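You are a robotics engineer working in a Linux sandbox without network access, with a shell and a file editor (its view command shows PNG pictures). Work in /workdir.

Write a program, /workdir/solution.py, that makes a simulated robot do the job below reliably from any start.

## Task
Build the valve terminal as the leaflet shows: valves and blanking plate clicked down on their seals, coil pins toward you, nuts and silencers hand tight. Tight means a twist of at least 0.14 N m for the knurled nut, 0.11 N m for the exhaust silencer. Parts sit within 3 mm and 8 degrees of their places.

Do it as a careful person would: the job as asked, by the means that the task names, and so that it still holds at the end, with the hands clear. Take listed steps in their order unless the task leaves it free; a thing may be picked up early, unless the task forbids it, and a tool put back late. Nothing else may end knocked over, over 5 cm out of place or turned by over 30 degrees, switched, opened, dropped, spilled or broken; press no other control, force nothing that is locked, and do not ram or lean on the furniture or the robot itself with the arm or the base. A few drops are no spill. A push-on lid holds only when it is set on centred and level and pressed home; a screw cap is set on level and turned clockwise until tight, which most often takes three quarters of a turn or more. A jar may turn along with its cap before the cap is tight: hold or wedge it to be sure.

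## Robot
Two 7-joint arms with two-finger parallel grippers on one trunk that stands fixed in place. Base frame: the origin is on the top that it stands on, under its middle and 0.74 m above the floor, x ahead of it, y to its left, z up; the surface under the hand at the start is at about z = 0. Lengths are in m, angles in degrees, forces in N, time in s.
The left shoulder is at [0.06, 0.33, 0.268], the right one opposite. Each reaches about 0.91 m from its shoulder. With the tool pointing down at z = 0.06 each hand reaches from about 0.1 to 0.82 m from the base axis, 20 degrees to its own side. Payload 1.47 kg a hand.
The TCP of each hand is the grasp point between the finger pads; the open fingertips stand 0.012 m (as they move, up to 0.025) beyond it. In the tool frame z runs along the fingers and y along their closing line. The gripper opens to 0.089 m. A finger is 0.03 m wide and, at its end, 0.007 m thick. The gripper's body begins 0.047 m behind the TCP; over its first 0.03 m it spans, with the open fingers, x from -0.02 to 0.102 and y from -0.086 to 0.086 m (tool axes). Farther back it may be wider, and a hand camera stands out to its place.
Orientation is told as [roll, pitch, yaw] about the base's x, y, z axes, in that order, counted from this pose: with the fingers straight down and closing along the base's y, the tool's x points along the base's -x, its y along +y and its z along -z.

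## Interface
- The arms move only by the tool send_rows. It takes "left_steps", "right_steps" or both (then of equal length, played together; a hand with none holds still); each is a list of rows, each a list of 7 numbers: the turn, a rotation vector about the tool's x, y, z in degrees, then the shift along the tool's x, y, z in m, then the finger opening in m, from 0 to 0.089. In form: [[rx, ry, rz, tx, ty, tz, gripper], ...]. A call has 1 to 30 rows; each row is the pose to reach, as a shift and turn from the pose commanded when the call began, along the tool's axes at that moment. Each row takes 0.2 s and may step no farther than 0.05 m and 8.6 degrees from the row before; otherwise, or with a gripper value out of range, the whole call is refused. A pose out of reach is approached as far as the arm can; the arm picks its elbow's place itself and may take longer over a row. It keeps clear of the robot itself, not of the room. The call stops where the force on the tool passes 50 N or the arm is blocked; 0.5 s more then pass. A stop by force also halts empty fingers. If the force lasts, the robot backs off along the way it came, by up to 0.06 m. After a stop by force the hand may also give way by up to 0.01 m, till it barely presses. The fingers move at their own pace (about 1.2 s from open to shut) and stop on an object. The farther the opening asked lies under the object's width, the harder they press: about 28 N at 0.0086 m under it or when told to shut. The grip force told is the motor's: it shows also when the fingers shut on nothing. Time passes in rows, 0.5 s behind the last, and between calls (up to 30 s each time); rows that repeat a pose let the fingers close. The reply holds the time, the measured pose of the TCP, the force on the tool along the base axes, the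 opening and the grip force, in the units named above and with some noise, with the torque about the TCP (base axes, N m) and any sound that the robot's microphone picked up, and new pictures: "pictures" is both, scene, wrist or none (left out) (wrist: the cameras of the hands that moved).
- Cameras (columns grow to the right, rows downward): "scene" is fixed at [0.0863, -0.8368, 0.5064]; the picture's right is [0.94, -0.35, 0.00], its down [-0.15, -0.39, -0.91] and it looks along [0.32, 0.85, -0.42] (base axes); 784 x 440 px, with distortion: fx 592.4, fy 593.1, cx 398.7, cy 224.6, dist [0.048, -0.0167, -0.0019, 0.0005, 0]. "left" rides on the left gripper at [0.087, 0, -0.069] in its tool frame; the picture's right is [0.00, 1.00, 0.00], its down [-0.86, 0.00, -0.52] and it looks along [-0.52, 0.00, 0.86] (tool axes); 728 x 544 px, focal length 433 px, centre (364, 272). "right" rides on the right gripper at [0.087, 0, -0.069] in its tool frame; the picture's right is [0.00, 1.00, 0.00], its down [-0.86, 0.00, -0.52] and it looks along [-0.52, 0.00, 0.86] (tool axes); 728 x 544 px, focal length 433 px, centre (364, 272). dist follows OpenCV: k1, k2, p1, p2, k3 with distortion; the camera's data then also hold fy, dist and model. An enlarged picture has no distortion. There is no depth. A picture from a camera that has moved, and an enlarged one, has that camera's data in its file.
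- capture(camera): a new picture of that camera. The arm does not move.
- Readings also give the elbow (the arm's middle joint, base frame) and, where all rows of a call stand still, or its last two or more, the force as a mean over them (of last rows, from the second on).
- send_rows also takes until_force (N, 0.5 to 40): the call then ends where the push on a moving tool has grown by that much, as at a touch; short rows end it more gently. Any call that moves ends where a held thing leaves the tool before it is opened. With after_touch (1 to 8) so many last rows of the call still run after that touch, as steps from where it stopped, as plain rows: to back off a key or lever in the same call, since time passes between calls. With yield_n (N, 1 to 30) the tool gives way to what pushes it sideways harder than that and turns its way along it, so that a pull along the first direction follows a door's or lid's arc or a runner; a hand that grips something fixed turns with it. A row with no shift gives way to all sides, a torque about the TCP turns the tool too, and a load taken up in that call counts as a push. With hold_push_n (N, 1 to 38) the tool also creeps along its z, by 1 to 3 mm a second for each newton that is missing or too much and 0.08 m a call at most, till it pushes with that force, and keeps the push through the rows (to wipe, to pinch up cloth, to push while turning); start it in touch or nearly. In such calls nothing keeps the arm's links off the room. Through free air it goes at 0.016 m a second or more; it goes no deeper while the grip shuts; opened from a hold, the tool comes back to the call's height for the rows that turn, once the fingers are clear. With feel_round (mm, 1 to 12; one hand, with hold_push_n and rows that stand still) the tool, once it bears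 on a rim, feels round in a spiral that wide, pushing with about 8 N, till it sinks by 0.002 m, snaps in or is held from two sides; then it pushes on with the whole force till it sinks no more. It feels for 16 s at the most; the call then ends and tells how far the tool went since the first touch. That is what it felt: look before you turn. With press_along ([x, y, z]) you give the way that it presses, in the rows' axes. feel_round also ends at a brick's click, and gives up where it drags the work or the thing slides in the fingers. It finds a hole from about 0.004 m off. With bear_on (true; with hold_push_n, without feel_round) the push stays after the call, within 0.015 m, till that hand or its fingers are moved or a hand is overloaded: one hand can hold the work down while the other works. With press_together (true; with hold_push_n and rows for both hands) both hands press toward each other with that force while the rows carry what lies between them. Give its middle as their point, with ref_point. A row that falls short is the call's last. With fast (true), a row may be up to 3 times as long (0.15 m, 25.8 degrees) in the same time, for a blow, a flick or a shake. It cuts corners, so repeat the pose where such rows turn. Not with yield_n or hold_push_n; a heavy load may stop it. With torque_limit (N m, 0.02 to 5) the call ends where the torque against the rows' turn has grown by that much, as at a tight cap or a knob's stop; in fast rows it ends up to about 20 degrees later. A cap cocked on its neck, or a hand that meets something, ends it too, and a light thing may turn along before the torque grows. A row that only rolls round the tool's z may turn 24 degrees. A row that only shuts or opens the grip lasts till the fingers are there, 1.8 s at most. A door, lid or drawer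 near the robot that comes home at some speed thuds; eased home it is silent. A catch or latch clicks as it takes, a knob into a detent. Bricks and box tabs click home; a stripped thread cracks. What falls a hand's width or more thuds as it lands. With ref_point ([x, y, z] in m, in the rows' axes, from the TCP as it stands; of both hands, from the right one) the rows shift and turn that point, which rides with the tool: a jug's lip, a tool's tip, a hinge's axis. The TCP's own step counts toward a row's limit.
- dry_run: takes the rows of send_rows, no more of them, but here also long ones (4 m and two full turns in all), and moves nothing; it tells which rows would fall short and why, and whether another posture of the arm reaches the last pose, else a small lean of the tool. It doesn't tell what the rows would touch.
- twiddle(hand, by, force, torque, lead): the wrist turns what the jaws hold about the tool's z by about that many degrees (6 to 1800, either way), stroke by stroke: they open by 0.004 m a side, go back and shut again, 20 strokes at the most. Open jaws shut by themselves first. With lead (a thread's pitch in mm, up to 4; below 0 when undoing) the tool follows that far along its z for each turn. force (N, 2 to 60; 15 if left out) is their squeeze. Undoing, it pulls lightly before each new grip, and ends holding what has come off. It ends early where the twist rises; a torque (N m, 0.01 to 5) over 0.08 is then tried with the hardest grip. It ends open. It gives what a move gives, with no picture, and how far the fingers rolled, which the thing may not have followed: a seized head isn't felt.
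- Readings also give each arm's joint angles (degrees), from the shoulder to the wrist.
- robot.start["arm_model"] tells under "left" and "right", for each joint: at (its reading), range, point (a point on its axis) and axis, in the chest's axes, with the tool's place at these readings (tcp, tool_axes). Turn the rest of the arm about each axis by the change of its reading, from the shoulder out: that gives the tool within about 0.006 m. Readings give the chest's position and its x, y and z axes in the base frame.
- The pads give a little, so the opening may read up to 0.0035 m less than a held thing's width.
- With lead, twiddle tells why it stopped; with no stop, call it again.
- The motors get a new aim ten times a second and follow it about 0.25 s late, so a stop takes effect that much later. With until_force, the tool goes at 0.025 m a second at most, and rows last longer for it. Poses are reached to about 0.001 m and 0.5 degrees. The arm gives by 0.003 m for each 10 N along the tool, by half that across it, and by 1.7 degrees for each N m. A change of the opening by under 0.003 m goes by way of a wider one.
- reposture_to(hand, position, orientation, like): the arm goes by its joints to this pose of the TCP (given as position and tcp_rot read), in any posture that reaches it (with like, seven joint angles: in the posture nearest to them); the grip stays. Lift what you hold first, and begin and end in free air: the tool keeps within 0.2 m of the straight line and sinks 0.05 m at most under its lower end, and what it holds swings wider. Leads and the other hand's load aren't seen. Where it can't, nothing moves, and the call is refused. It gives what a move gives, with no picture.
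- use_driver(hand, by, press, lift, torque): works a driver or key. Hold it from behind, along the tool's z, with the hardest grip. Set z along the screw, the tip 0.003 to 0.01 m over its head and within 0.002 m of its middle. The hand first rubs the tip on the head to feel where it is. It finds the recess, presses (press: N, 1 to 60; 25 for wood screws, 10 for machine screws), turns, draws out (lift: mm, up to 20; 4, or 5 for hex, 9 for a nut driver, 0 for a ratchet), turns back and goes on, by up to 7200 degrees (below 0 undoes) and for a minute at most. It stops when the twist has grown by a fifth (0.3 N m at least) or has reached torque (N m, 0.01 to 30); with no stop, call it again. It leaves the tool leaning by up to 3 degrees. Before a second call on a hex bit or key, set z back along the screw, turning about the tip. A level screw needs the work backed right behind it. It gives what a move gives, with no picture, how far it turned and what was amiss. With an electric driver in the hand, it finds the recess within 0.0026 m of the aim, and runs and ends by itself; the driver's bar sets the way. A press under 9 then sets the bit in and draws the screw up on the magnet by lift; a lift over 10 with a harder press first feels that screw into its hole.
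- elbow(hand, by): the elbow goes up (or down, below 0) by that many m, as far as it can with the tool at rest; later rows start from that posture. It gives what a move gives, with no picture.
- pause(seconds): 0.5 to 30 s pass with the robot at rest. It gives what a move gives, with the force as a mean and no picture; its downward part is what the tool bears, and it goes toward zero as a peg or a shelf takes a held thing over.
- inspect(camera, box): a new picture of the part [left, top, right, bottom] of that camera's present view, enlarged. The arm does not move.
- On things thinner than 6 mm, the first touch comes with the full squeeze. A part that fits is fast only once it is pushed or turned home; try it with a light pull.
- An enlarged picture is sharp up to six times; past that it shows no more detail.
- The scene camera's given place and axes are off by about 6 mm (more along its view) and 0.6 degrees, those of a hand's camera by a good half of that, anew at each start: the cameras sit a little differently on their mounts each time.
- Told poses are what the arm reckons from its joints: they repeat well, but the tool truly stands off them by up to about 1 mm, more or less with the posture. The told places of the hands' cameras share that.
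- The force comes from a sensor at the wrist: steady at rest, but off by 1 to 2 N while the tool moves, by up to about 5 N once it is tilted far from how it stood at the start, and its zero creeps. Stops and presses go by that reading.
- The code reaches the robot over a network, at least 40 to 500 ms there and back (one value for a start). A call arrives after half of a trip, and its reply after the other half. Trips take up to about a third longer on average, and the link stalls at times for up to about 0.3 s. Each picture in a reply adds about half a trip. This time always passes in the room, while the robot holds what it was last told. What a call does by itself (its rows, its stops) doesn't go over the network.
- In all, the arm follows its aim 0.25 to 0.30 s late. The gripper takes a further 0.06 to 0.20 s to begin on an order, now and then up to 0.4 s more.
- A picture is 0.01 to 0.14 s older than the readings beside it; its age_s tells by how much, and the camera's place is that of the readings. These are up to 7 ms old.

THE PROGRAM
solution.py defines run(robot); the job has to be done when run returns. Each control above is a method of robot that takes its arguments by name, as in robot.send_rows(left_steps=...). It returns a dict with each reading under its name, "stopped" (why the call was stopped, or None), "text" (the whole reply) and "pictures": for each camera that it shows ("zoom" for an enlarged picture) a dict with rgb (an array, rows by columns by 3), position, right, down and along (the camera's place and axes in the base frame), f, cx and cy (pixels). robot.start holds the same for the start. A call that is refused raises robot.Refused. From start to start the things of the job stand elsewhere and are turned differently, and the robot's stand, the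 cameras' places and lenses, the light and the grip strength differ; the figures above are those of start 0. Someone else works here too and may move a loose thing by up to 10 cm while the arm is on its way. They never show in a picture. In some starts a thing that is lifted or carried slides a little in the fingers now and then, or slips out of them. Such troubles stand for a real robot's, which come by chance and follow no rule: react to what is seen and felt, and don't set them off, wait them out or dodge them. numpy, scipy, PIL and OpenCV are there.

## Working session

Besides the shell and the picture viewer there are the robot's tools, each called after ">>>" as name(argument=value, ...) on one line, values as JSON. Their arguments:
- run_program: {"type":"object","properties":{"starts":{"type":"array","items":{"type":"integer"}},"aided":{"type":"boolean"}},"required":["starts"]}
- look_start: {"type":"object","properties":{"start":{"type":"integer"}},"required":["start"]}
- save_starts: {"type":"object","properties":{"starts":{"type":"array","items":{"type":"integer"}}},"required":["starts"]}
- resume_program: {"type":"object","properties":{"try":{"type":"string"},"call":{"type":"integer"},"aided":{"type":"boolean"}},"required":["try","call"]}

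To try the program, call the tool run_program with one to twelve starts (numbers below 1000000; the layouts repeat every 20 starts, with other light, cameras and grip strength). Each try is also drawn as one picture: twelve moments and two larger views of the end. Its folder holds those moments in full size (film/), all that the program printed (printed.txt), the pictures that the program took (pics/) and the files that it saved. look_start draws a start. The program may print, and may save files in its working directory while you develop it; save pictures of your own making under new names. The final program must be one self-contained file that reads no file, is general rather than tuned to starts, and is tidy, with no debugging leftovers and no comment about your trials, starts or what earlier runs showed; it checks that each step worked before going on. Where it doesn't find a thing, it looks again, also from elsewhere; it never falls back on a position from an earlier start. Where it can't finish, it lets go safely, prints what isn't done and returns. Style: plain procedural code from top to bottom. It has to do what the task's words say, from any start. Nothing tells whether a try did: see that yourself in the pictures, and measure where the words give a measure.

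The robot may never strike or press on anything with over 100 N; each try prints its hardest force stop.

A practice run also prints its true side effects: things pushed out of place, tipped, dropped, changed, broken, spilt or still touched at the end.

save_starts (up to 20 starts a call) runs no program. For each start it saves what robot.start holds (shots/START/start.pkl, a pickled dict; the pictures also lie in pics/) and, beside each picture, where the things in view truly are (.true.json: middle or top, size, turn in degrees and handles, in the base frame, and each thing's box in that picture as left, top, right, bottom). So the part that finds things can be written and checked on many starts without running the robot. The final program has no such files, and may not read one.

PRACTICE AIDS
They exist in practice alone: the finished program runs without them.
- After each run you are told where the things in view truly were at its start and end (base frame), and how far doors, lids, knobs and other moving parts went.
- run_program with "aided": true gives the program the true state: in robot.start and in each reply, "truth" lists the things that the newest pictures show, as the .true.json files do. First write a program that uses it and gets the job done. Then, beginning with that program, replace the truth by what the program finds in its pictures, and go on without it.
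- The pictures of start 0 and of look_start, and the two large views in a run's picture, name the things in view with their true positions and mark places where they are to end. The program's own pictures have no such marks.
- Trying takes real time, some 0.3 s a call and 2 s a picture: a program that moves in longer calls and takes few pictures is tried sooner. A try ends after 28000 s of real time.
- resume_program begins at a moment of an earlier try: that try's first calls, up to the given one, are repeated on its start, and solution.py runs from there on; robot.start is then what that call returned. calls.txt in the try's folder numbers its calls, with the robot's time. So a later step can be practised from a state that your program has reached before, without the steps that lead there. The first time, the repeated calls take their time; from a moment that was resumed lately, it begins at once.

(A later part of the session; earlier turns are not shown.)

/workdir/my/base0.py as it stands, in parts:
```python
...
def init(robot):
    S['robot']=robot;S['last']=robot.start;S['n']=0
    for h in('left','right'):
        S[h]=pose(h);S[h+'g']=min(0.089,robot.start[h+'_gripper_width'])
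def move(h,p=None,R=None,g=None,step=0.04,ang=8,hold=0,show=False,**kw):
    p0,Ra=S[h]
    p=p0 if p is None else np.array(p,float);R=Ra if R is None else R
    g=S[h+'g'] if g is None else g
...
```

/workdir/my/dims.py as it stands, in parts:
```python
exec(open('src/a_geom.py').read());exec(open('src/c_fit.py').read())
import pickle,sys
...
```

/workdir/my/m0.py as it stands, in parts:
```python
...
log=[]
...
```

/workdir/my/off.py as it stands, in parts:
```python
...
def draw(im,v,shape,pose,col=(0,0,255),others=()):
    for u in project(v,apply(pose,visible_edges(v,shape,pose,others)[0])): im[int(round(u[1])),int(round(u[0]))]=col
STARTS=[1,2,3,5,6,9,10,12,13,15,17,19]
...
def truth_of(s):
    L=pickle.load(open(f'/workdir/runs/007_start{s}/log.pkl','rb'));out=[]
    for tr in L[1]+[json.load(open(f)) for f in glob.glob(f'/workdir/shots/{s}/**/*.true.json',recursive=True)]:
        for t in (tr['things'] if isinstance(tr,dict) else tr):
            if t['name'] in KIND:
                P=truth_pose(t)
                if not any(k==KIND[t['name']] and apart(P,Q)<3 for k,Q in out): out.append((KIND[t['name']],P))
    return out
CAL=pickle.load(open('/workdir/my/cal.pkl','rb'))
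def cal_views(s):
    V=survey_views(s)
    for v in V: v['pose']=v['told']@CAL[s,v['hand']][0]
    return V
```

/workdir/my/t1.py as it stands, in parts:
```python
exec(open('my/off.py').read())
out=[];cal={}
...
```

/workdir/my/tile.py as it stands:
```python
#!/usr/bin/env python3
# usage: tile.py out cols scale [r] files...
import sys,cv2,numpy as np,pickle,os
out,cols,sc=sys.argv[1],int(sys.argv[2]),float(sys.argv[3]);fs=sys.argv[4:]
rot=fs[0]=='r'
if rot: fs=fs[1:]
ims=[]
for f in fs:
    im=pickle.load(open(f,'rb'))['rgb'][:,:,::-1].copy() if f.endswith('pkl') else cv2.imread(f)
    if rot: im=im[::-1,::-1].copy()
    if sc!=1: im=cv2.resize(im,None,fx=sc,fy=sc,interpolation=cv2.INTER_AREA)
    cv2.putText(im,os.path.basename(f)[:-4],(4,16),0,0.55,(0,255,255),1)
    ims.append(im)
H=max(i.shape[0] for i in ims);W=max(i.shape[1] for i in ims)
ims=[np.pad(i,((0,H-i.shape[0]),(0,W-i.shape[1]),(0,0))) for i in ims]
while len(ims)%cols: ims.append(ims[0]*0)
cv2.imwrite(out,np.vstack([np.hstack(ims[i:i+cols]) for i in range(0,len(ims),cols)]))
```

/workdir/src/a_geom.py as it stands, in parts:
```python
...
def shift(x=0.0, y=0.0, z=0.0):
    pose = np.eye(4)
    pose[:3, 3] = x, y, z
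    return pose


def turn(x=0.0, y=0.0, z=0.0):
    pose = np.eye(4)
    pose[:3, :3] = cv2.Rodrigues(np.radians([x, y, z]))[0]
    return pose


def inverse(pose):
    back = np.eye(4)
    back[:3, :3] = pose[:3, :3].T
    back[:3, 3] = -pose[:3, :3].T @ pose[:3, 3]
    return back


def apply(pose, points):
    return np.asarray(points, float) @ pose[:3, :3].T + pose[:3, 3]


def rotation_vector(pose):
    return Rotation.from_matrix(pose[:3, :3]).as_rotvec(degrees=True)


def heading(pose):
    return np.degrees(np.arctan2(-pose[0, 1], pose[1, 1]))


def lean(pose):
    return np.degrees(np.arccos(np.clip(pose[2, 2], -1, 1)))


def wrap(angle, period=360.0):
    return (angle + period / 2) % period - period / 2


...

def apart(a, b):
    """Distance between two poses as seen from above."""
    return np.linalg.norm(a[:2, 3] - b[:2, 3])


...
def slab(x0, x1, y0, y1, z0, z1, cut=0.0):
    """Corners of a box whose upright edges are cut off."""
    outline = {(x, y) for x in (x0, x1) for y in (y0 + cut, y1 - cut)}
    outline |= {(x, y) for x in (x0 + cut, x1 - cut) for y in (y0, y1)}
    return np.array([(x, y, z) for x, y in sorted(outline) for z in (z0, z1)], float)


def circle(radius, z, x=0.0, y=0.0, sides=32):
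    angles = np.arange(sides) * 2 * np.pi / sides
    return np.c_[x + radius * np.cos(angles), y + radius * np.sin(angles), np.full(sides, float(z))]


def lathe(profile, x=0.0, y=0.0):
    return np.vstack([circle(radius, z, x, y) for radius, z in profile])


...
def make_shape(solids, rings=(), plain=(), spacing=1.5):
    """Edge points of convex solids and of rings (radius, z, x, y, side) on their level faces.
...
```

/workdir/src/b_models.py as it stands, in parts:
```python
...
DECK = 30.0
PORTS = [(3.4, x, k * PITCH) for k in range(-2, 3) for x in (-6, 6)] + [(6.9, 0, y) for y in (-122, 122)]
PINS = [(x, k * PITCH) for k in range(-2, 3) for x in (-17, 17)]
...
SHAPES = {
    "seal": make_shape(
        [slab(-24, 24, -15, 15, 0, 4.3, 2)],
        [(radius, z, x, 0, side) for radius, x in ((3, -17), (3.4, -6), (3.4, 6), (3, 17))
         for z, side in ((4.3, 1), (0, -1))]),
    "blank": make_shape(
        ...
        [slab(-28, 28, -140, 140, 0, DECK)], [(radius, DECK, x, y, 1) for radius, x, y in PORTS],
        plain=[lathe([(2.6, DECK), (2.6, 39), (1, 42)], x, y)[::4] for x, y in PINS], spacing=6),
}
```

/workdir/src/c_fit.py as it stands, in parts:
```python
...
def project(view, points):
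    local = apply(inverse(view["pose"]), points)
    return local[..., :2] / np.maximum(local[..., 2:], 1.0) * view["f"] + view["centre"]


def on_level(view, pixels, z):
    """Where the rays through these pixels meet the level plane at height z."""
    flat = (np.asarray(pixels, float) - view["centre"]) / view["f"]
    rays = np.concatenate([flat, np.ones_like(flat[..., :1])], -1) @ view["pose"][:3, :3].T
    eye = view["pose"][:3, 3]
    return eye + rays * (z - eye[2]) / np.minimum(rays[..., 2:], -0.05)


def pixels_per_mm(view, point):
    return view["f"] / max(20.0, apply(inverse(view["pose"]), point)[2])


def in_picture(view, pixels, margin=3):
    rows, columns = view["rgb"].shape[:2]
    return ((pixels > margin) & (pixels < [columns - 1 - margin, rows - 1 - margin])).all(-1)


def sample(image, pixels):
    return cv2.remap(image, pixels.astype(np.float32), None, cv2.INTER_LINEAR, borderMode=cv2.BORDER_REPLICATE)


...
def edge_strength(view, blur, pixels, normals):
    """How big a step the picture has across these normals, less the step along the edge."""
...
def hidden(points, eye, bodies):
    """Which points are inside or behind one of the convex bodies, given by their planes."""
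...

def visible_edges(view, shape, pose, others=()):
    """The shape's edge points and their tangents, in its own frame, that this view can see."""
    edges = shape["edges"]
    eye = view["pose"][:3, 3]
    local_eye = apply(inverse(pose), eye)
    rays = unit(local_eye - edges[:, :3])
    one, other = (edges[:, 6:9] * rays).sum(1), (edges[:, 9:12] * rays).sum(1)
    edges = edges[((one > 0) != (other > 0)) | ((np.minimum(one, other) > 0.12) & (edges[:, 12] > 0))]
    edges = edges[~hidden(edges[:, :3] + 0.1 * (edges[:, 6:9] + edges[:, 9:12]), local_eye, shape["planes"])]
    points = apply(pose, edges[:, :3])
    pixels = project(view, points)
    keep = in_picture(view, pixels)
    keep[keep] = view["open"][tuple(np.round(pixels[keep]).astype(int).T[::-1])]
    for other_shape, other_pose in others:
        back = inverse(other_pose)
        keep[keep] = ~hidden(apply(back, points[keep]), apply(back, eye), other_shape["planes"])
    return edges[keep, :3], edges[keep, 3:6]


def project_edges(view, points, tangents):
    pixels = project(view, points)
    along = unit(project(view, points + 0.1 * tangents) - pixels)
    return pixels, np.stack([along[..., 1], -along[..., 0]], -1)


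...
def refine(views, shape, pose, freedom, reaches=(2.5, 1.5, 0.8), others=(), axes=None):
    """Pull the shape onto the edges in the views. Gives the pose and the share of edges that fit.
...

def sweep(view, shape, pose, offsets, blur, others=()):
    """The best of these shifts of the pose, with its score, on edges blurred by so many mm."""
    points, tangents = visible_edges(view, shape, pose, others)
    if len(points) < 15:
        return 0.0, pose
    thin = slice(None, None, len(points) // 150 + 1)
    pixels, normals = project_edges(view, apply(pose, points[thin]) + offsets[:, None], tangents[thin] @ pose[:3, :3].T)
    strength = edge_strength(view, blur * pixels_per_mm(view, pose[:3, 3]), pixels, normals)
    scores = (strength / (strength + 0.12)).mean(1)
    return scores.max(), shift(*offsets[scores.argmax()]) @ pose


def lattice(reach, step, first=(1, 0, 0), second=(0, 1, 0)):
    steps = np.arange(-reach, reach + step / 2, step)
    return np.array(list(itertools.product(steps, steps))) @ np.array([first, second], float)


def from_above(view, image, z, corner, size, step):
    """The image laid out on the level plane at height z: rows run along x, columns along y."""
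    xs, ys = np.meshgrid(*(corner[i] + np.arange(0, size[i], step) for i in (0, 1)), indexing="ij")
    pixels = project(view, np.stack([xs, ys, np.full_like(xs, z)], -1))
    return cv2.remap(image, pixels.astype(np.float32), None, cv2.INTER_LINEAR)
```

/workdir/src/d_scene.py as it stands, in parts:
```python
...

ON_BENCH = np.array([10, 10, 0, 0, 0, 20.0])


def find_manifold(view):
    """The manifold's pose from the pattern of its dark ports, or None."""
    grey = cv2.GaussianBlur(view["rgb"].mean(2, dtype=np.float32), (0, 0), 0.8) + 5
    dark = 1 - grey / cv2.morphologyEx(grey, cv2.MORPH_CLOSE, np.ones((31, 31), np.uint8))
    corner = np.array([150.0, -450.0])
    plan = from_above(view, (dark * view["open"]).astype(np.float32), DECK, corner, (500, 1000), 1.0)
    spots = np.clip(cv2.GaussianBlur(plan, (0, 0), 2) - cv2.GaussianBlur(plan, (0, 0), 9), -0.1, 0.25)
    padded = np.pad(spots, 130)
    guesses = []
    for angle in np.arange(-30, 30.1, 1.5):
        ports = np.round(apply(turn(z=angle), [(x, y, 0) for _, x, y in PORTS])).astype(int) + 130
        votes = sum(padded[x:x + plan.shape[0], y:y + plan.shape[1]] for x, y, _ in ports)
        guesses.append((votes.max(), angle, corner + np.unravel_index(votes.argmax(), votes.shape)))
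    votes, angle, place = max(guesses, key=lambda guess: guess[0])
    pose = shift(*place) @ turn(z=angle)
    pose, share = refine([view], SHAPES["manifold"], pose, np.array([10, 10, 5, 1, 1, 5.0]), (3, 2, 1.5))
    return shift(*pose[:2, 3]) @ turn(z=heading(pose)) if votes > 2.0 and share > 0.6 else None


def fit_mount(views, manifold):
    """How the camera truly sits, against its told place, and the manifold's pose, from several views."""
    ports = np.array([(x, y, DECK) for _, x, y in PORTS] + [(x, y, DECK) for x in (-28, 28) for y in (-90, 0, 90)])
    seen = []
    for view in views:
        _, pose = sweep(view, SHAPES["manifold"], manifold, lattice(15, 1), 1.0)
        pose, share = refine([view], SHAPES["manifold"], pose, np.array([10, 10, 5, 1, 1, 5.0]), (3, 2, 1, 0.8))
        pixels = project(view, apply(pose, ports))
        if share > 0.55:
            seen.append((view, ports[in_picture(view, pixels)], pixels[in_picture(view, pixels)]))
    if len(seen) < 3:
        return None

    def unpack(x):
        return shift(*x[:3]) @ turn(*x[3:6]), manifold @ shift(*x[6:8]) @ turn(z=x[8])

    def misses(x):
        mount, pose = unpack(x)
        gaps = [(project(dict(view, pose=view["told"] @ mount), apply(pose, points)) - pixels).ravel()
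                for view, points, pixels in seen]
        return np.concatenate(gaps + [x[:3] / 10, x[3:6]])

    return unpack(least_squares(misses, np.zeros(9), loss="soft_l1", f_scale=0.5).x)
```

View /workdir/my/t.png

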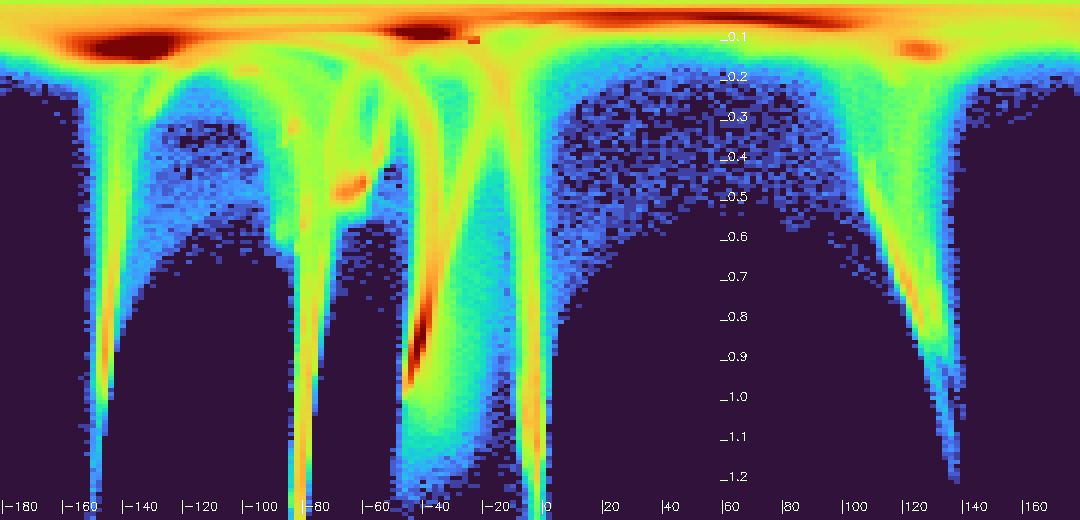

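```bash
cd /workdir && python3 - <<'EOF'
s=open('src/c_fit.py').read()
a=s.index('def sweep(');b=s.index('def lattice(')
s=s[:a]+'''def sweep(views, shape, pose, offsets, blur, others=()):
    """The best of these shifts of the pose, with its score, on edges blurred by so many mm."""
    scores, count = np.zeros(len(offsets)), 10
    for view in views:
        points, tangents = visible_edges(view, shape, pose, others)
        if len(points) >= 15:
            thin = slice(None, None, len(points) // 150 + 1)
            points, tangents = apply(pose, points[thin]), tangents[thin] @ pose[:3, :3].T
            strength = edge_strength(view, blur * pixels_per_mm(view, pose[:3, 3]),
                                     *project_edges(view, points + offsets[:, None], tangents))
            scores += (strength / (strength + 0.12)).sum(1)
            count += len(points)
    return scores.max() / count, shift(*offsets[scores.argmax()]) @ pose


'''+s[b:]
open('src/c_fit.py','w').write(s)
s=open('src/d_scene.py').read()
s=s.replace('sweep(view, SHAPES','sweep([view], SHAPES')
s+='''
HUES = {"green": (-160, -128, 0.3), "yellow": (-90, -73, 0.6), "brown": (-73, -50, 0.28),
        "orange": (-50, -18, 0.42), "red": (-15, 10, 0.4), "blue": (100, 145, 0.35)}


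def tints(view):
    """Log brightness and the log ratios of red and of blue to green."""
    red, green, blue = cv2.split(np.log(cv2.GaussianBlur(view["rgb"].astype(np.float32), (0, 0), 1.2) + 8))
    return cv2.merge([(red + green + blue) / 3, red - green, blue - green])


def bench_tint(views, manifold):
    found = []
    for view in views:
        pixels = project(view, apply(manifold @ shift(-60), lattice(200, 10)))
        found.append(sample(tints(view), pixels[None])[0][in_sight(view, pixels)])
    return np.median(np.vstack(found), axis=0)


def colour_mask(view, colour):
    """Where the picture has this colour. Colours are told against the bench, which is a little green."""
    if colour not in view:
        light, red, blue = cv2.split(tints(view) - view["tint"] - np.float32([0, 0.08, 0.08]))
        hue, depth = np.degrees(np.arctan2(blue, red)), np.hypot(red, blue)
        masks = {name: (hue > low) & (hue < high) & (depth > least) for name, (low, high, least) in HUES.items()}
        masks["bench"] = (red + blue < -0.095) & (np.abs(red - blue) < 0.12) & (depth < 0.22)
        masks["grey"] = (depth < 0.16) & (light > -0.9) & ~masks["bench"]
        masks["black"] = (depth < 0.3) & (light < -0.8) & ~masks["bench"]
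        view.update({name: (mask & view["open"]).astype(np.uint8) for name, mask in masks.items()})
    return view[colour]


def colour_share(views, colour, points):
    """The share of this colour at the points, over all views that have them in sight; None if none has."""
    found = []
    for view in views:
        pixels = project(view, points)
        found.extend(sample(colour_mask(view, colour), pixels[None])[0][in_sight(view, pixels)])
    return np.mean(found) if len(found) > len(points) / 2 else None


def colour_plan(views, colour, z, corner, size):
    """The share of the views that show this colour on the level z, in cells of 2 mm."""
    votes = sum(from_above(view, colour_mask(view, colour).astype(np.float32), z, corner, size, 2) for view in views)
    seen = sum(from_above(view, view["open"].astype(np.float32), z, corner, size, 2) for view in views)
    return votes / np.maximum(seen, 1), seen > 0.5


def blobs(views, kind, colour, z, corner, size):
    """Places on the level z with a patch of the part's colour and about its size, the plainest first."""
    plan, _ = colour_plan(views, colour, z, corner, size)
    spread = BLOB_SIZE[kind] / 2
    merit = cv2.GaussianBlur(plan, (0, 0), spread) - cv2.GaussianBlur(plan, (0, 0), 2.2 * spread)
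    peaks = np.argwhere((merit == cv2.dilate(merit, np.ones((9, 9), np.uint8))) & (merit > 0.17))
    return [np.array([*(corner + 2 * peak), z]) for peak in sorted(peaks, key=lambda peak: -merit[tuple(peak)])]


def fit_part(views, kind, colour, place, rests, others=()):
    """The part's pose near this place, lying in one of the given ways, and how well it fits (0 to 1)."""
    shape, core = SHAPES[kind], CORES[kind]
    around = place + lattice(BLOB_SIZE[kind] * 2, BLOB_SIZE[kind])
    merits = [in_sight(view, project(view, around)).mean() ** 3 * pixels_per_mm(view, place) for view in views]
    views = [views[i] for i in np.argsort(merits)[::-1][:3] if merits[i] > 0.4 * max(merits)]
    guesses = []
    for rest in rests:
        period = SYMMETRY[kind] if abs(rest[2, 2]) > 0.99 else 360
        for angle in range(0, period, 12):
            pose = turn(z=angle) @ rest
            pose = shift(*(place - apply(pose, core.mean(0)))[:2]) @ pose
            guesses.append(sweep(views[:2], shape, pose, lattice(7.5, 1.5), 1.2))
    best = 0.0, None
    for _, pose in sorted(guesses, key=lambda guess: -guess[0])[:2 + 2 * len(rests)]:
        pose, _ = refine(views, shape, pose, ON_BENCH * ([1] * 5 + [SYMMETRY[kind] > 1 or lean(pose) > 10]), others=others)
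        score, _ = sweep(views, shape, pose, np.zeros((1, 3)), 0.6, others)
        score *= min(1.0, (colour_share(views, colour, apply(pose, core)) or 0) / 0.5)
        best = max(best, (score, pose), key=lambda found: found[0])
    return best

'''
open('src/d_scene.py','w').write(s)
s=open('src/c_fit.py').read()
s=s.replace('''def sample(image''','''def in_sight(view, pixels):
    """Which pixels are in the picture and not behind the fingers."""
    keep = in_picture(view, pixels)
    keep[keep] = view["open"][tuple(np.round(pixels[keep]).astype(int).T[::-1])]
    return keep


def sample(image''')
s=s.replace('''    pixels = project(view, points)
    keep = in_picture(view, pixels)
    keep[keep] = view["open"][tuple(np.round(pixels[keep]).astype(int).T[::-1])]
    for other_shape''','''    keep = in_sight(view, project(view, points))
    for other_shape''')
open('src/c_fit.py','w').write(s)
s=open('src/b_models.py').read()
s+='''# Points inside each part that show its colour from any side.
CORES = {kind: np.array(points, float) for kind, points in {
    "seal": list(itertools.product((-20, -11, 0, 11, 20), (-11, -6, 6, 11), (2.2,))),
    "blank": list(itertools.product((-20, -10, 0, 10, 20), (-10, 0, 10), (6, 14))),
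    "valve": list(itertools.product((-20, -10, 0, 10, 20), (-10, 0, 10), (15, 25))),
    "coil": list(itertools.product((-10, 0, 10), (-10, 0, 10), (4, 13, 22))),
    "nut": circle(7, 5.5, sides=12),
    "silencer": list(itertools.product((-5, 5), (-5, 5), (20, 27, 33, 39, 46))),
}.items()}
BLOB_SIZE = {"seal": 11, "blank": 11, "valve": 11, "coil": 10, "nut": 6, "silencer": 7}
SYMMETRY = {"seal": 180, "blank": 180, "valve": 360, "coil": 360, "nut": 1, "silencer": 1}

'''
open('src/b_models.py','w').write(s)
s=open('my/off.py').read()
s=s.replace("    return V\n","    for h in('left','right'):\n        W=[v for v in V if v['hand']==h];t=bench_tint(W,CAL[s,h][1])\n        for v in W: v['tint']=t\n    return V\n")
open('my/off.py','w').write(s)
EOF
cat > my/t2.py <<'EOF'
exec(open('/workdir/my/off.py').read())
WANT=[('seal','orange',5),('valve','yellow',1),('valve','green',1),('valve','red',1),('valve','blue',1),('coil','black',4),('silencer','brown',2),('blank','grey',1),('nut','grey',4)]
for s in map(int,sys.argv[1:]):
    V=cal_views(s);M=CAL[s,'left'][1];T=truth_of(s);t0=time.time()
    print('start',s);found=[]
    for kind,col,n in WANT:
        rest=shift(z=10.3 if kind=='seal' else 0)
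        B=blobs(V,kind,col,rest[2,3]+CORES[kind][:,2].mean(),np.array([0,M[1,3]-480]),(700,980))
        B=[b for b in B if all(np.linalg.norm(b[:2]-P[:2,3])>20 for P in found) and not (abs(apply(inverse(M),b))[:2]<(32,160)).all()]
        R=sorted([fit_part(V,kind,col,b,[rest]) for b in B[:n+5]],key=lambda r:-r[0])
        o=[]
        for i,(sc,P) in enumerate(R[:n+2]):
            if P is None: continue
            m=[(apart(P,Q),wrap(heading(P)-heading(Q),SYMMETRY[kind])) for k,Q in T if k==kind and apart(P,Q)<15]
            o.append(('| ' if i==n else '')+'%.2f'%sc+(('' if m[0][0]<2.5 and abs(m[0][1])<4 else '(%.1f,%.0f)'%m[0]) if m else '[%d,%d]'%tuple((inverse(M)@P)[:2,3])))
            if i<n: found.append(P)
        print('  ',col if kind=='valve' else kind,len(B),*o)
    print('   t',time.time()-t0)
EOF
python3 my/t2.py 1 2 > /tmp/a.txt & python3 my/t2.py 9 13 > /tmp/b.txt; wait; cat /tmp/a.txt /tmp/b.txt
```

```text
start 1
   seal 5 0.77 0.76 0.76 0.76 0.75
   yellow 2 0.59 | 0.08[263,-363]
   green 1 0.55
   red 1 0.65
   blue 2 0.52[-161,336] | 0.05[-2,-482]
   coil 5 0.66 0.66 0.61 0.55 | 0.13[-341,-104]
   silencer 3 0.61[-71,-115] 0.47[127,-73] | 0.20[315,150]
   blank 43 0.41 | 0.37[-138,-82] 0.37[-142,103]
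   nut 75 0.66[-238,102] 0.62 0.56 0.55 | 0.25[-132,-21] 0.25[-130,-89]
   t 4.501971006393433
start 2
   seal 5 0.78 0.77 0.76 0.75 0.75
   yellow 2 0.58 | 0.09[251,-366]
   green 1 0.53
   red 1 0.59
   blue 2 0.55 | 0.05[2,-488]
   coil 4 0.68 0.67 0.67 0.60
   silencer 4 0.58[-51,-23] 0.55[68,37] | 0.12[313,74]
   blank 36 0.46 | 0.39[-124,-89] 0.37[-110,96]
   nut 72 0.66 0.61 0.61 0.60[-330,9] | 0.58 0.27[-103,89]
   t 4.0912206172943115
start 9
   seal 5 0.68 0.60 0.60 0.58(3.0,1) 0.54
   yellow 7 0.59 | 0.11[-307,-362] 0.10[41,-362]
   green 1 0.48(3.6,1)
   red 1 0.60
   blue 2 0.49[111,95] | 0.05[13,-486]
   coil 4 0.69 0.63 0.54 0.48(0.8,-84)
   silencer 3 0.52[279,-261] 0.48[-225,-89] | 0.10[307,-56]
   blank 35 0.37(2.8,2) | 0.37[-145,96] 0.33[-114,-86]
   nut 70 0.62[-210,72] 0.47 0.47 0.35(3.1,0) | 0.25[-109,-78] 0.22[-128,33]
   t 4.792675256729126
start 13
   seal 5 0.75 0.75 0.75 0.74 0.74
   yellow 4 0.35[-231,6] | 0.13[261,-364] 0.08[-259,-364]
   green 1 0.56
   red 1 0.56
   blue 2 0.53[80,160] | 0.05[0,-484]
   coil 6 0.72 0.71 0.69 0.61 | 0.14[300,218]
   silencer 4 0.57[-70,-68] 0.54[115,-368] | 0.12[299,-106] 0.11[286,44]
   blank 36 0.44 | 0.38[-124,93] 0.34[-124,30]
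   nut 80 0.63[-15,235] 0.61 0.51 0.25[-117,31] | 0.25[-117,-98] 0.23[-113,98]
   t 4.538500070571899
```

```bash
cd /workdir && cat > my/t3.py <<'EOF'
exec(open('/workdir/my/off.py').read())
def crops(s,p,n=4,r=60):
    V=cal_views(s);out=[]
    for v in V:
        u=project(v,np.array([p]))
        if in_picture(v,u)[0]:
            im=cv2.getRectSubPix(v['rgb'][:,:,::-1].copy(),(2*r,2*r),tuple(map(float,u[0])));im=cv2.resize(im,None,fx=2,fy=2);cv2.circle(im,(2*r,2*r),2,(0,0,255),-1);out.append(im)
    out=(out+[np.zeros((4*r,4*r,3),np.uint8)]*n)[:n]
    return np.hstack(out)
for s in (2,13,9):
    print(s,[P[:2,3] for k,P in truth_of(s) if k=='nut'],CAL[s,'left'][1][:2,3],CAL[s,'right'][1][:2,3],[(CAL[s,h][0][:3,3],rotation_vector(CAL[s,h][0])) for h in('left','right')])
rows=[crops(2,apply(CAL[2,'left'][1],[-330,9,5]))]+[crops(13,P[:3,3]+[0,0,5]) for k,P in truth_of(13) if k=='nut']
cv2.imwrite('my/t.png',np.vstack(rows))
EOF
python3 my/t3.py
```

```text
2 [array([186., 353.]), array([296., 367.]), array([187.,  58.]), array([385., 277.])] [390.39  69.11] [390.14  68.96] [(array([-1.85, -2.1 ,  1.38]), array([-0.06,  0.32, -0.31])), (array([0.79, 1.28, 2.48]), array([-0.02,  0.01, -0.05]))]
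13 [array([330., -40.]), array([533., 163.]), array([489., 203.])] [390.23 -80.9 ] [389.49 -80.4 ] [(array([ 2.68,  3.41, -1.74]), array([-0.05, -0.47, -0.15])), (array([2.35, 3.57, 5.2 ]), array([-0.07, -0.38, -0.09]))]
9 [array([434., -63.]), array([479.,  33.]), array([473., -58.])] [388.36 122.77] [389.47 120.49] [(array([ 1.67,  3.28, -6.94]), array([0.55, 0.47, 0.09])), (array([-1.64, -4.02,  3.93]), array([ 0.09,  0.47, -0.15]))]
```

View /workdir/my/t.png

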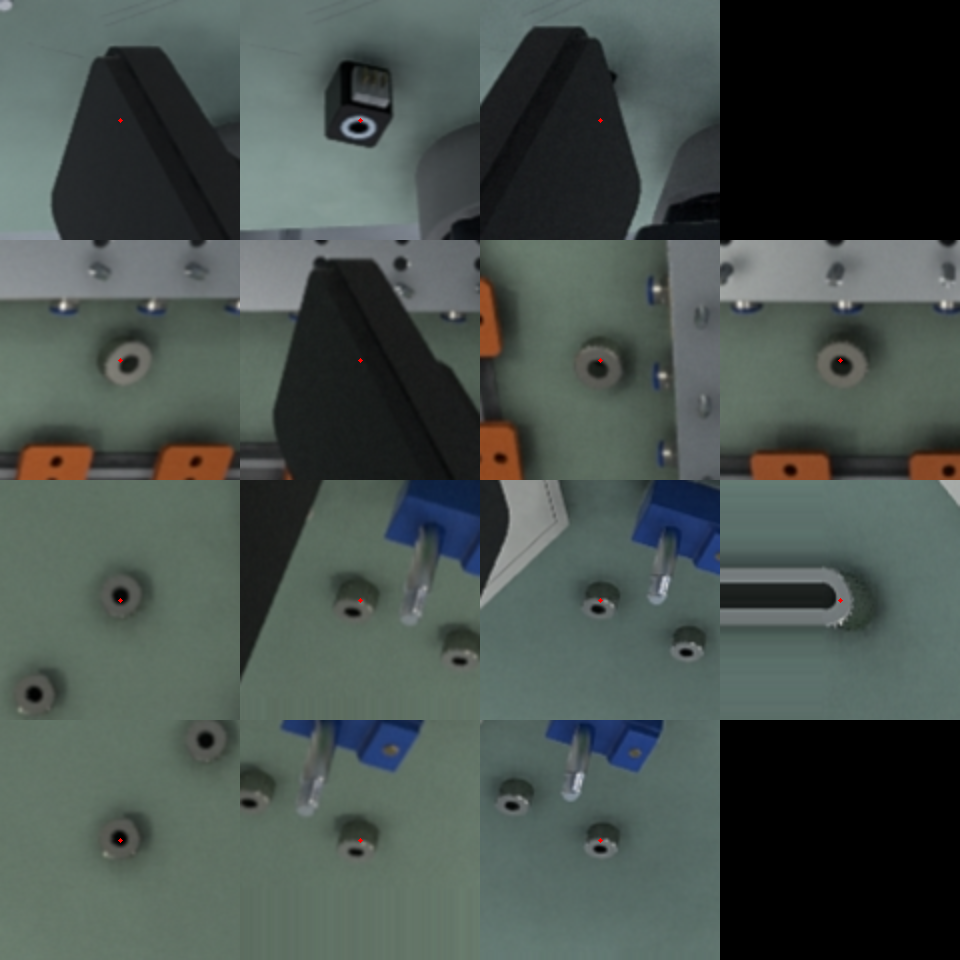

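```bash
cd /workdir && cat > my/t3.py <<'EOF'
exec(open('/workdir/my/off.py').read())
S=make_shape([lathe([(45,0),(45,45)],0,0),slab(-30,70,-25,25,70,100),lathe([(20,100),(20,300)])],spacing=3)
out=[]
for s in STARTS:
  for v in cal_views(s):
    u=project(v,np.array([[0,0,100.],[40,0,0],[60,0,100]]))
    if in_sight(v,u).all():
        im=(255*(v['rgb'][:,:,::-1]/255)**.6).astype(np.uint8).copy();draw(im,v,S,np.eye(4))
        c=project(v,np.array([0,0,70.]));im=cv2.getRectSubPix(im,(200,220),tuple(map(float,c)));im=cv2.resize(im,None,fx=1.8,fy=1.8);cv2.putText(im,'%d %s'%(s,v['pose'][:3,3].round()),(3,14),0,.5,(0,255,255));out.append(im)
print(len(out));out=out[:8];out+=[out[0]*0]*(8-len(out))
cv2.imwrite('my/t.png',np.vstack([np.hstack(out[:4]),np.hstack(out[4:])]))
EOF
python3 my/t3.py
```

```text
6
```

View /workdir/my/t.png

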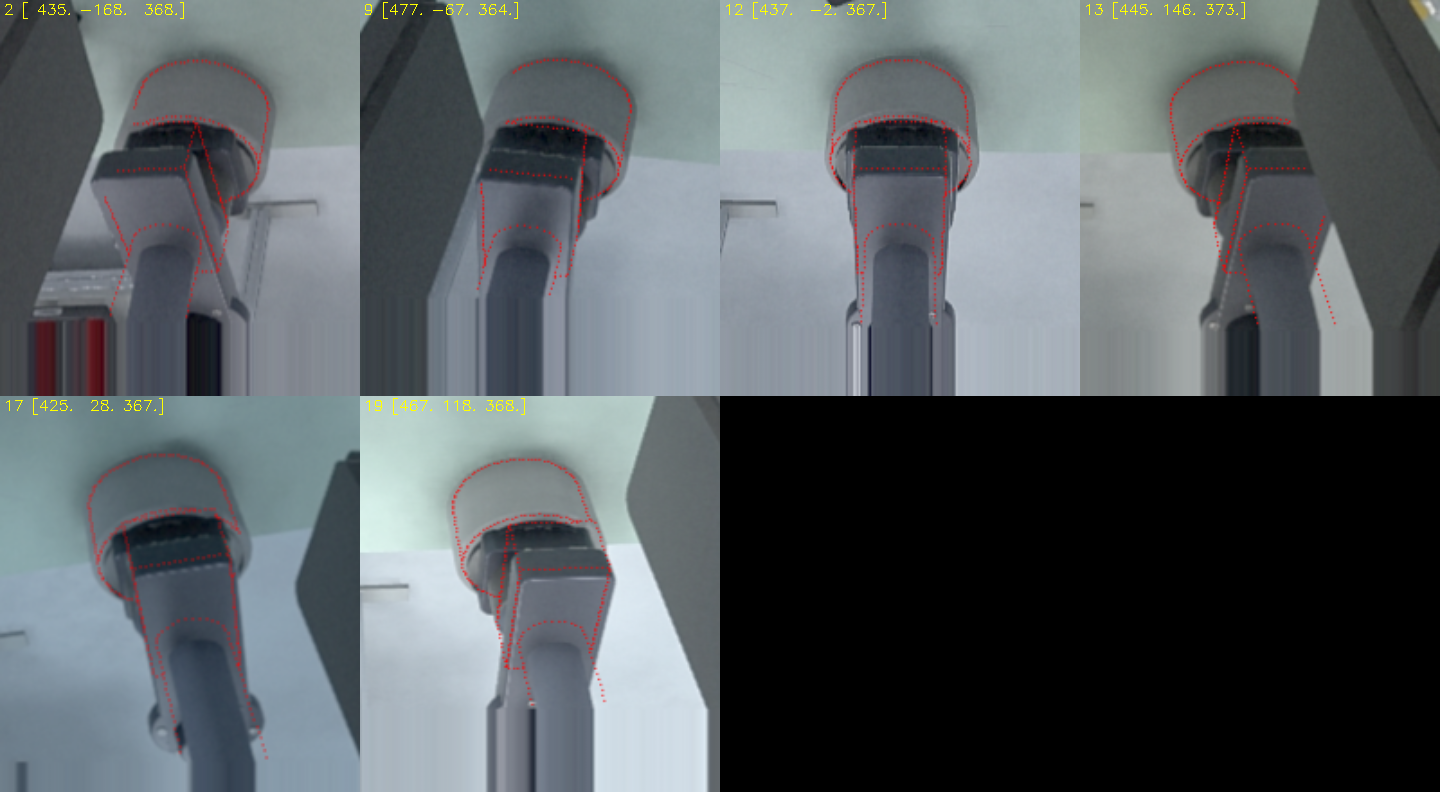

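```bash
cd /workdir && python3 - <<'EOF'
s=open('src/b_models.py').read()
s=s.replace('''for x, y in PINS], spacing=6),
}''','''for x, y in PINS]
        + [slab(-41, -28, y - 8, y + 8, 4, 20) for y in (-72, -36, 0, 36, 72, 122)]
        + [slab(-22, 22, -162, 162, 0, 7)], spacing=6),
    "leaflet": make_shape([], plain=[np.vstack([slab(-2, 230, -214, 214, 0, 3), slab(165, 230, -214, 214, 3, 265)])]),
    "robot": make_shape([], plain=[
        lathe([(50, 0), (50, 55)]), slab(-60, 95, -28, 28, 55, 125), slab(-60, 50, -28, 28, 125, 500),
        *(lathe([(radius, 0), (radius, top)], 60, y) for radius, top in ((63, 12), (50, 330)) for y in (-330, 330))]),
}''')
s=s.replace('"nut": circle(7, 5.5, sides=12)','"nut": circle(6.6, 10.5, sides=12)')
open('src/b_models.py','w').write(s)
s=open('src/d_scene.py').read()
a=s.index('def find_manifold');b=s.index('def fit_mount')
s=s[:a]+'''def best_match(plan, corner, step, points, weights):
    """The level pose at which these weighted points gather most from the plan, and their mean there."""
    rim = int(np.abs(points).sum(1).max() / step) + 2
    padded = np.pad(plan, rim)
    guesses = []
    for angle in np.arange(-24, 24.1, 1.5):
        cells = np.round(apply(turn(z=angle), points) / step).astype(int) + rim
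        votes = sum(weight * padded[x:x + plan.shape[0], y:y + plan.shape[1]] for (x, y, _), weight in zip(cells, weights))
        place = corner + step * np.array(np.unravel_index(votes.argmax(), votes.shape))
        guesses.append((votes.max() / len(points), shift(*place) @ turn(z=angle)))
    return max(guesses, key=first)


def find_manifold(view):
    """The manifold's pose from the pattern of its dark ports, or None."""
    grey = cv2.GaussianBlur(view["rgb"].mean(2, dtype=np.float32), (0, 0), 0.8) + 5
    dark = 1 - grey / cv2.morphologyEx(grey, cv2.MORPH_CLOSE, np.ones((31, 31), np.uint8))
    corner = np.array([150.0, -450.0])
    plan = from_above(view, (dark * view["open"]).astype(np.float32), DECK, corner, (500, 1000), 1.0)
    spots = np.clip(cv2.GaussianBlur(plan, (0, 0), 2) - cv2.GaussianBlur(plan, (0, 0), 9), -0.1, 0.25)
    votes, pose = best_match(spots, corner, 1, [(x, y, 0) for _, x, y in PORTS], [1] * len(PORTS))
    pose, share = refine([view], SHAPES["manifold"], pose, np.array([10, 10, 5, 1, 1, 5.0]), (3, 2, 1.5))
    return shift(*pose[:2, 3]) @ turn(z=heading(pose)) if votes > 0.165 and share > 0.6 else None


'''+s[b:]
a=s.index('def colour_plan');
s=s[:a]+'''def bench_plan(views, area, things=()):
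    """In cells of 2 mm: 1 where some view shows the bare bench, -1 where something unknown covers it, else 0."""
    bare = covered = False
    for view in views:
        known = outline_mask(view, things, 2)
        clear = (colour_mask(view, "bench") | cv2.dilate(colour_mask(view, "yellow"), np.ones((9, 9)))) > 0
        bare = bare | from_above(view, (clear & ~known).astype(np.uint8), 0, *area, 2)
        covered = covered | from_above(view, (view["open"] & ~clear & ~known).astype(np.uint8), 0, *area, 2)
    return np.where(bare, 1.0, -1.0 * covered).astype(np.float32)


def find_leaflet(views, manifold):
    """The pose of the leaflet's stand, from its foot: bare bench before it and beside it."""
    area = manifold[:2, 3] + (70, -420), (220, 840)
    along = np.arange(-200, 201, 20)
    before = [(-5, y, 0) for y in along] + [(x, y, 0) for x in (3, 9, 15) for y in (-226, -218, 218, 226)]
    behind = [(5, y, 0) for y in along] + [(30, y, 0) for y in along] + [(5, y, 0) for y in (-207, -204, 204, 207)]
    votes, pose = best_match(bench_plan(views, area), area[0], 2, before + behind, [1] * len(before) + [-1] * len(behind))
    return pose if votes > 0.5 else None


def find_clutter(views, area, things):
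    """Points on whatever else lies flat on the bench."""
    covered = (bench_plan(views, area, things) < 0).astype(np.uint8)
    cells = np.argwhere(cv2.erode(covered, np.ones((3, 3)))[::2, ::2])
    return np.c_[area[0] + 4 * cells, np.full(len(cells), 13.0)]


def blobs(views, kind, colour, z, area):
    """Places on the level z with a patch of the part's colour and about its size, the plainest first."""
    votes = sum(from_above(view, colour_mask(view, colour).astype(np.float32), z, *area, 2) for view in views)
    seen = sum(from_above(view, view["open"].astype(np.float32), z, *area, 2) for view in views)
    plan, spread = votes / np.maximum(seen, 1), BLOB_SIZE[kind] / 2
    merit = cv2.GaussianBlur(plan, (0, 0), spread) - cv2.GaussianBlur(plan, (0, 0), 2.2 * spread)
    peaks = np.argwhere((merit == cv2.dilate(merit, np.ones((9, 9)))) & (merit > 0.1))
    return [np.array([*(area[0] + 2 * peak), z]) for peak in sorted(peaks, key=lambda peak: -merit[tuple(peak)])]


def best_views(views, place, size, others):
    around = place + lattice(size, size / 2)
    bodies = [(inverse(pose), shape["planes"]) for shape, pose in others]
    merits = []
    for view in views:
        clear = in_sight(view, project(view, place + 2 * (around - place)))
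        for back, planes in bodies:
            clear[clear] = ~hidden(apply(back, around[clear]), apply(back, view["pose"][:3, 3]), planes)
        merits.append(max(0, clear.mean() - 0.4) ** 2 * pixels_per_mm(view, place))
    return [views[i] for i in np.argsort(merits)[::-1][:3] if merits[i] > 0.35 * max(merits)]


def fit_part(views, kind, colour, place, rests, others=()):
    """How well the part fits near this place (0 to 1), lying in one of the given ways, and its pose."""
    shape, core = SHAPES[kind], CORES[kind]
    views = best_views(views, place, BLOB_SIZE[kind], others)
    if not views:
        return 0.0, None
    others = [(other, pose) for other, pose in others if gap_to(other, pose, place) < 80]
    guesses = []
    for rest in rests:
        for angle in range(0, SYMMETRY[kind] if abs(rest[2, 2]) > 0.99 else 360, 12):
            pose = turn(z=angle) @ rest
            middle = apply(pose, core.mean(0))
            pose = shift(*(on_level(views[0], project(views[0], place), middle[2]) - middle)) @ pose
            guesses.append(sweep(views[:2], shape, pose, lattice(7.5, 1.5), 1.2))
    best = 0.0, None
    for _, pose in sorted(guesses, key=first, reverse=True)[:2 + 2 * len(rests)]:
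        turning = 20.0 if SYMMETRY[kind] > 1 or abs(pose[2, 2]) < 0.99 else 0.0
        pose, _ = refine(views, shape, pose, np.array([10, 10, 0, 0, 0, turning]), others=others)
        score, _ = sweep(views, shape, pose, np.zeros((1, 3)), 0.6, others)
        best = max(best, (score * colour_fit(views, kind, colour, pose), pose), key=first)
    return best


def colour_fit(views, kind, colour, pose):
    """1 if the part's colour fills it and ends at its outline, less otherwise."""
    inside = colour_share(views, colour, apply(pose, CORES[kind])) or 0.0
    thing = [(SHAPES[kind], pose)]
    around = np.concatenate([colour_mask(view, colour)[outline_mask(view, thing, 6) & ~outline_mask(view, thing, 3)]
                             for view in views])
    return min(1.0, inside / 0.5) * min(1.0, 1.25 - around.sum() / (len(around) + 1))


def find_parts(views, kind, colour, count, area, others, rests):
    """Up to so many poses of this part in the area, the best fit first."""
    z = np.mean([apply(rest, CORES[kind].mean(0))[2] for rest in rests])
    places = (place for place in blobs(views, kind, colour, z, area)
              if all(gap_to(shape, pose, place) > 3 for shape, pose in others))
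    fits = [fit_part(views, kind, colour, place, rests, others) for place in itertools.islice(places, 2 * count + 8)]
    found = []
    for score, pose in sorted(fits, key=first, reverse=True):
        if pose is not None and all(apart(pose, other) > 15 for _, other in found):
            found.append((score, pose))
    return found

'''
s=s.replace("ON_BENCH = np.array([10, 10, 0, 0, 0, 20.0])\n\n\n","")
open('src/d_scene.py','w').write(s)
s=open('src/c_fit.py').read()
s=s.replace('''def visible_edges(''','''def outline_mask(view, things, margin):
    """The pixels that these things cover, widened by a margin in mm."""
    mask = np.zeros(view["open"].shape, np.uint8)
    for shape, pose in things:
        for corners in shape["solids"]:
            points = apply(pose, corners)
            if apply(inverse(view["pose"]), points)[:, 2].min() > 10:
                hull = cv2.convexHull(np.round(project(view, points)).astype(np.int32))
                cv2.fillConvexPoly(mask, hull, 1)
                cv2.polylines(mask, [hull], True, 1, max(1, round(2 * margin * pixels_per_mm(view, points.mean(0)))))
    return mask > 0


def visible_edges(''')
s=s.replace("def lattice(reach, step, first=(1, 0, 0), second=(0, 1, 0)):","def lattice(reach, step, axes=((1, 0, 0), (0, 1, 0))):").replace("np.array([first, second], float)","np.array(axes, float)")
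open('src/c_fit.py','w').write(s)
s=open('src/a_geom.py').read()
s=s.replace('''def apart(a, b):''','''def first(pair):
    return pair[0]


def apart(a, b):''')
s+='''def gap_to(shape, pose, points):
    """How far the points are outside the shape at least; below zero inside."""
    local = apply(inverse(pose), points)
    return np.min([(local @ planes[:, :3].T + planes[:, 3]).max(-1) for planes in shape["planes"]], axis=0)


'''
open('src/a_geom.py','w').write(s)
EOF
cat > my/t2.py <<'EOF'
exec(open('/workdir/my/off.py').read())
WANT=[('seal','orange',5),('valve','yellow',1),('valve','green',1),('valve','red',1),('valve','blue',1),('coil','black',4),('silencer','brown',2),('blank','grey',1),('nut','grey',4)]
for s in map(int,sys.argv[1:]):
    V=cal_views(s);M=CAL[s,'left'][1];T=truth_of(s);t0=time.time()
    Lf=find_leaflet(V,M);area=(np.array([0,M[1,3]-480]),(800,980))
    things=[(SHAPES['manifold'],M),(SHAPES['leaflet'],Lf),(SHAPES['robot'],np.eye(4))]
    o=[];parts=[]
    for kind,col,n in WANT:
        R=find_parts(V,kind,col,n,area,things,[shift(z=10.3 if kind=='seal' else 0)])
        o.append('%s %s|%s'%(col[0] if kind=='valve' else kind,'%.2f'%R[n-1][0] if len(R)>=n else '--','%.2f'%R[n][0] if len(R)>n and R[n][0]>.2 else ''))
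        for i,(sc,P) in enumerate(R[:n]):
            m=[(apart(P,Q),wrap(heading(P)-heading(Q),SYMMETRY[kind])) for k,Q in T if k==kind and apart(P,Q)<15]
            if m and (m[0][0]>4 or abs(m[0][1])>5): o.append('ERR(%.1f,%.0f)'%m[0])
            things.append((SHAPES[kind],P));parts.append((kind,col,P))
        o+=['MISS' for k,Q in T if k==kind!='valve' and not any(apart(P,Q)<15 for _,P in R[:n])]
    C=find_clutter(V,area,things)
    print(s,*o,'t %.0f'%(time.time()-t0))
    pickle.dump((M,Lf,parts,C),open(f'my/scene{s}.pkl','wb'))
    im=cv2.cvtColor((bench_plan(V,area,things)*90+128).astype(np.uint8),cv2.COLOR_GRAY2BGR)
    for c in ((C[:,:2]-area[0])/2).round().astype(int): im[c[0],c[1]]=(255,0,0)
    for sh,P in things:
        for c in sh['solids']: cv2.polylines(im,[cv2.convexHull(((apply(P,c)[:,:2]-area[0])/2).round().astype(np.int32)[:,::-1].copy())],True,(0,0,255))
    cv2.imwrite(f'/tmp/plan{s:02d}.png',im[::-1,::-1])
EOF
python3 my/t2.py 1 2 3 5 6 9 > /tmp/a.txt & python3 my/t2.py 10 12 13 15 17 19 > /tmp/b.txt; wait; cat /tmp/a.txt /tmp/b.txt; python3 my/tile.py my/t.png 4 1 /tmp/plan*.png
```

```text
1 seal 0.75| y 0.59| g 0.55| r 0.65| b 0.52| coil 0.55| silencer 0.47| blank 0.44|0.35 nut 0.55|0.22 t 8
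2 seal 0.75| y 0.58| g 0.53| r 0.59| b 0.55| coil 0.60| silencer 0.55| blank 0.46|0.36 nut 0.58|0.22 t 9
3 seal 0.63| y 0.60| g 0.52| r 0.49| b 0.36| ERR(7.2,2) coil 0.51| silencer 0.51| blank 0.44|0.30 nut 0.24|0.23 MISS t 8
5 seal 0.73| y 0.60| g 0.47| r 0.64| b 0.51| coil 0.64| silencer 0.48| blank 0.37|0.34 nut 0.53|0.26 t 10
6 seal 0.74| y 0.65| g 0.55| r 0.64| b 0.56| coil 0.67| silencer 0.58| blank 0.42|0.40 MISS nut 0.49|0.26 t 11
9 seal 0.54| y 0.59| g 0.48| r 0.60| b 0.49| coil 0.48| ERR(0.8,-84) silencer 0.48| blank 0.43|0.39 ERR(4.2,1) nut 0.34|0.21 ERR(4.1,0) t 11
10 seal 0.73| y 0.53| g 0.57| r 0.54| b 0.45| coil 0.64| silencer 0.51| blank 0.37|0.35 ERR(2.7,5) nut 0.56|0.25 t 7
12 seal 0.75| y 0.51| g 0.62| r 0.60| b 0.58| coil 0.67| silencer 0.52| blank 0.41|0.37 ERR(1.0,6) nut 0.53|0.25 t 8
13 seal 0.74| y 0.35| g 0.56| r 0.56| b 0.53| coil 0.61| silencer 0.54| blank 0.44|0.35 nut 0.51|0.25 t 9
15 seal 0.69| y 0.54| g 0.56| r 0.54| b 0.45| coil 0.55|0.21 silencer 0.44| blank 0.36|0.33 MISS nut 0.56|0.28 t 9
17 seal 0.72| y 0.53| g 0.52| r 0.50| b 0.56| coil 0.59| silencer 0.53| blank 0.42|0.36 nut 0.53|0.22 t 12
19 seal 0.76| y 0.60| g 0.50| r 0.62| b 0.56| coil 0.60| silencer 0.51| blank 0.46|0.35 nut 0.52|0.25 t 13
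```

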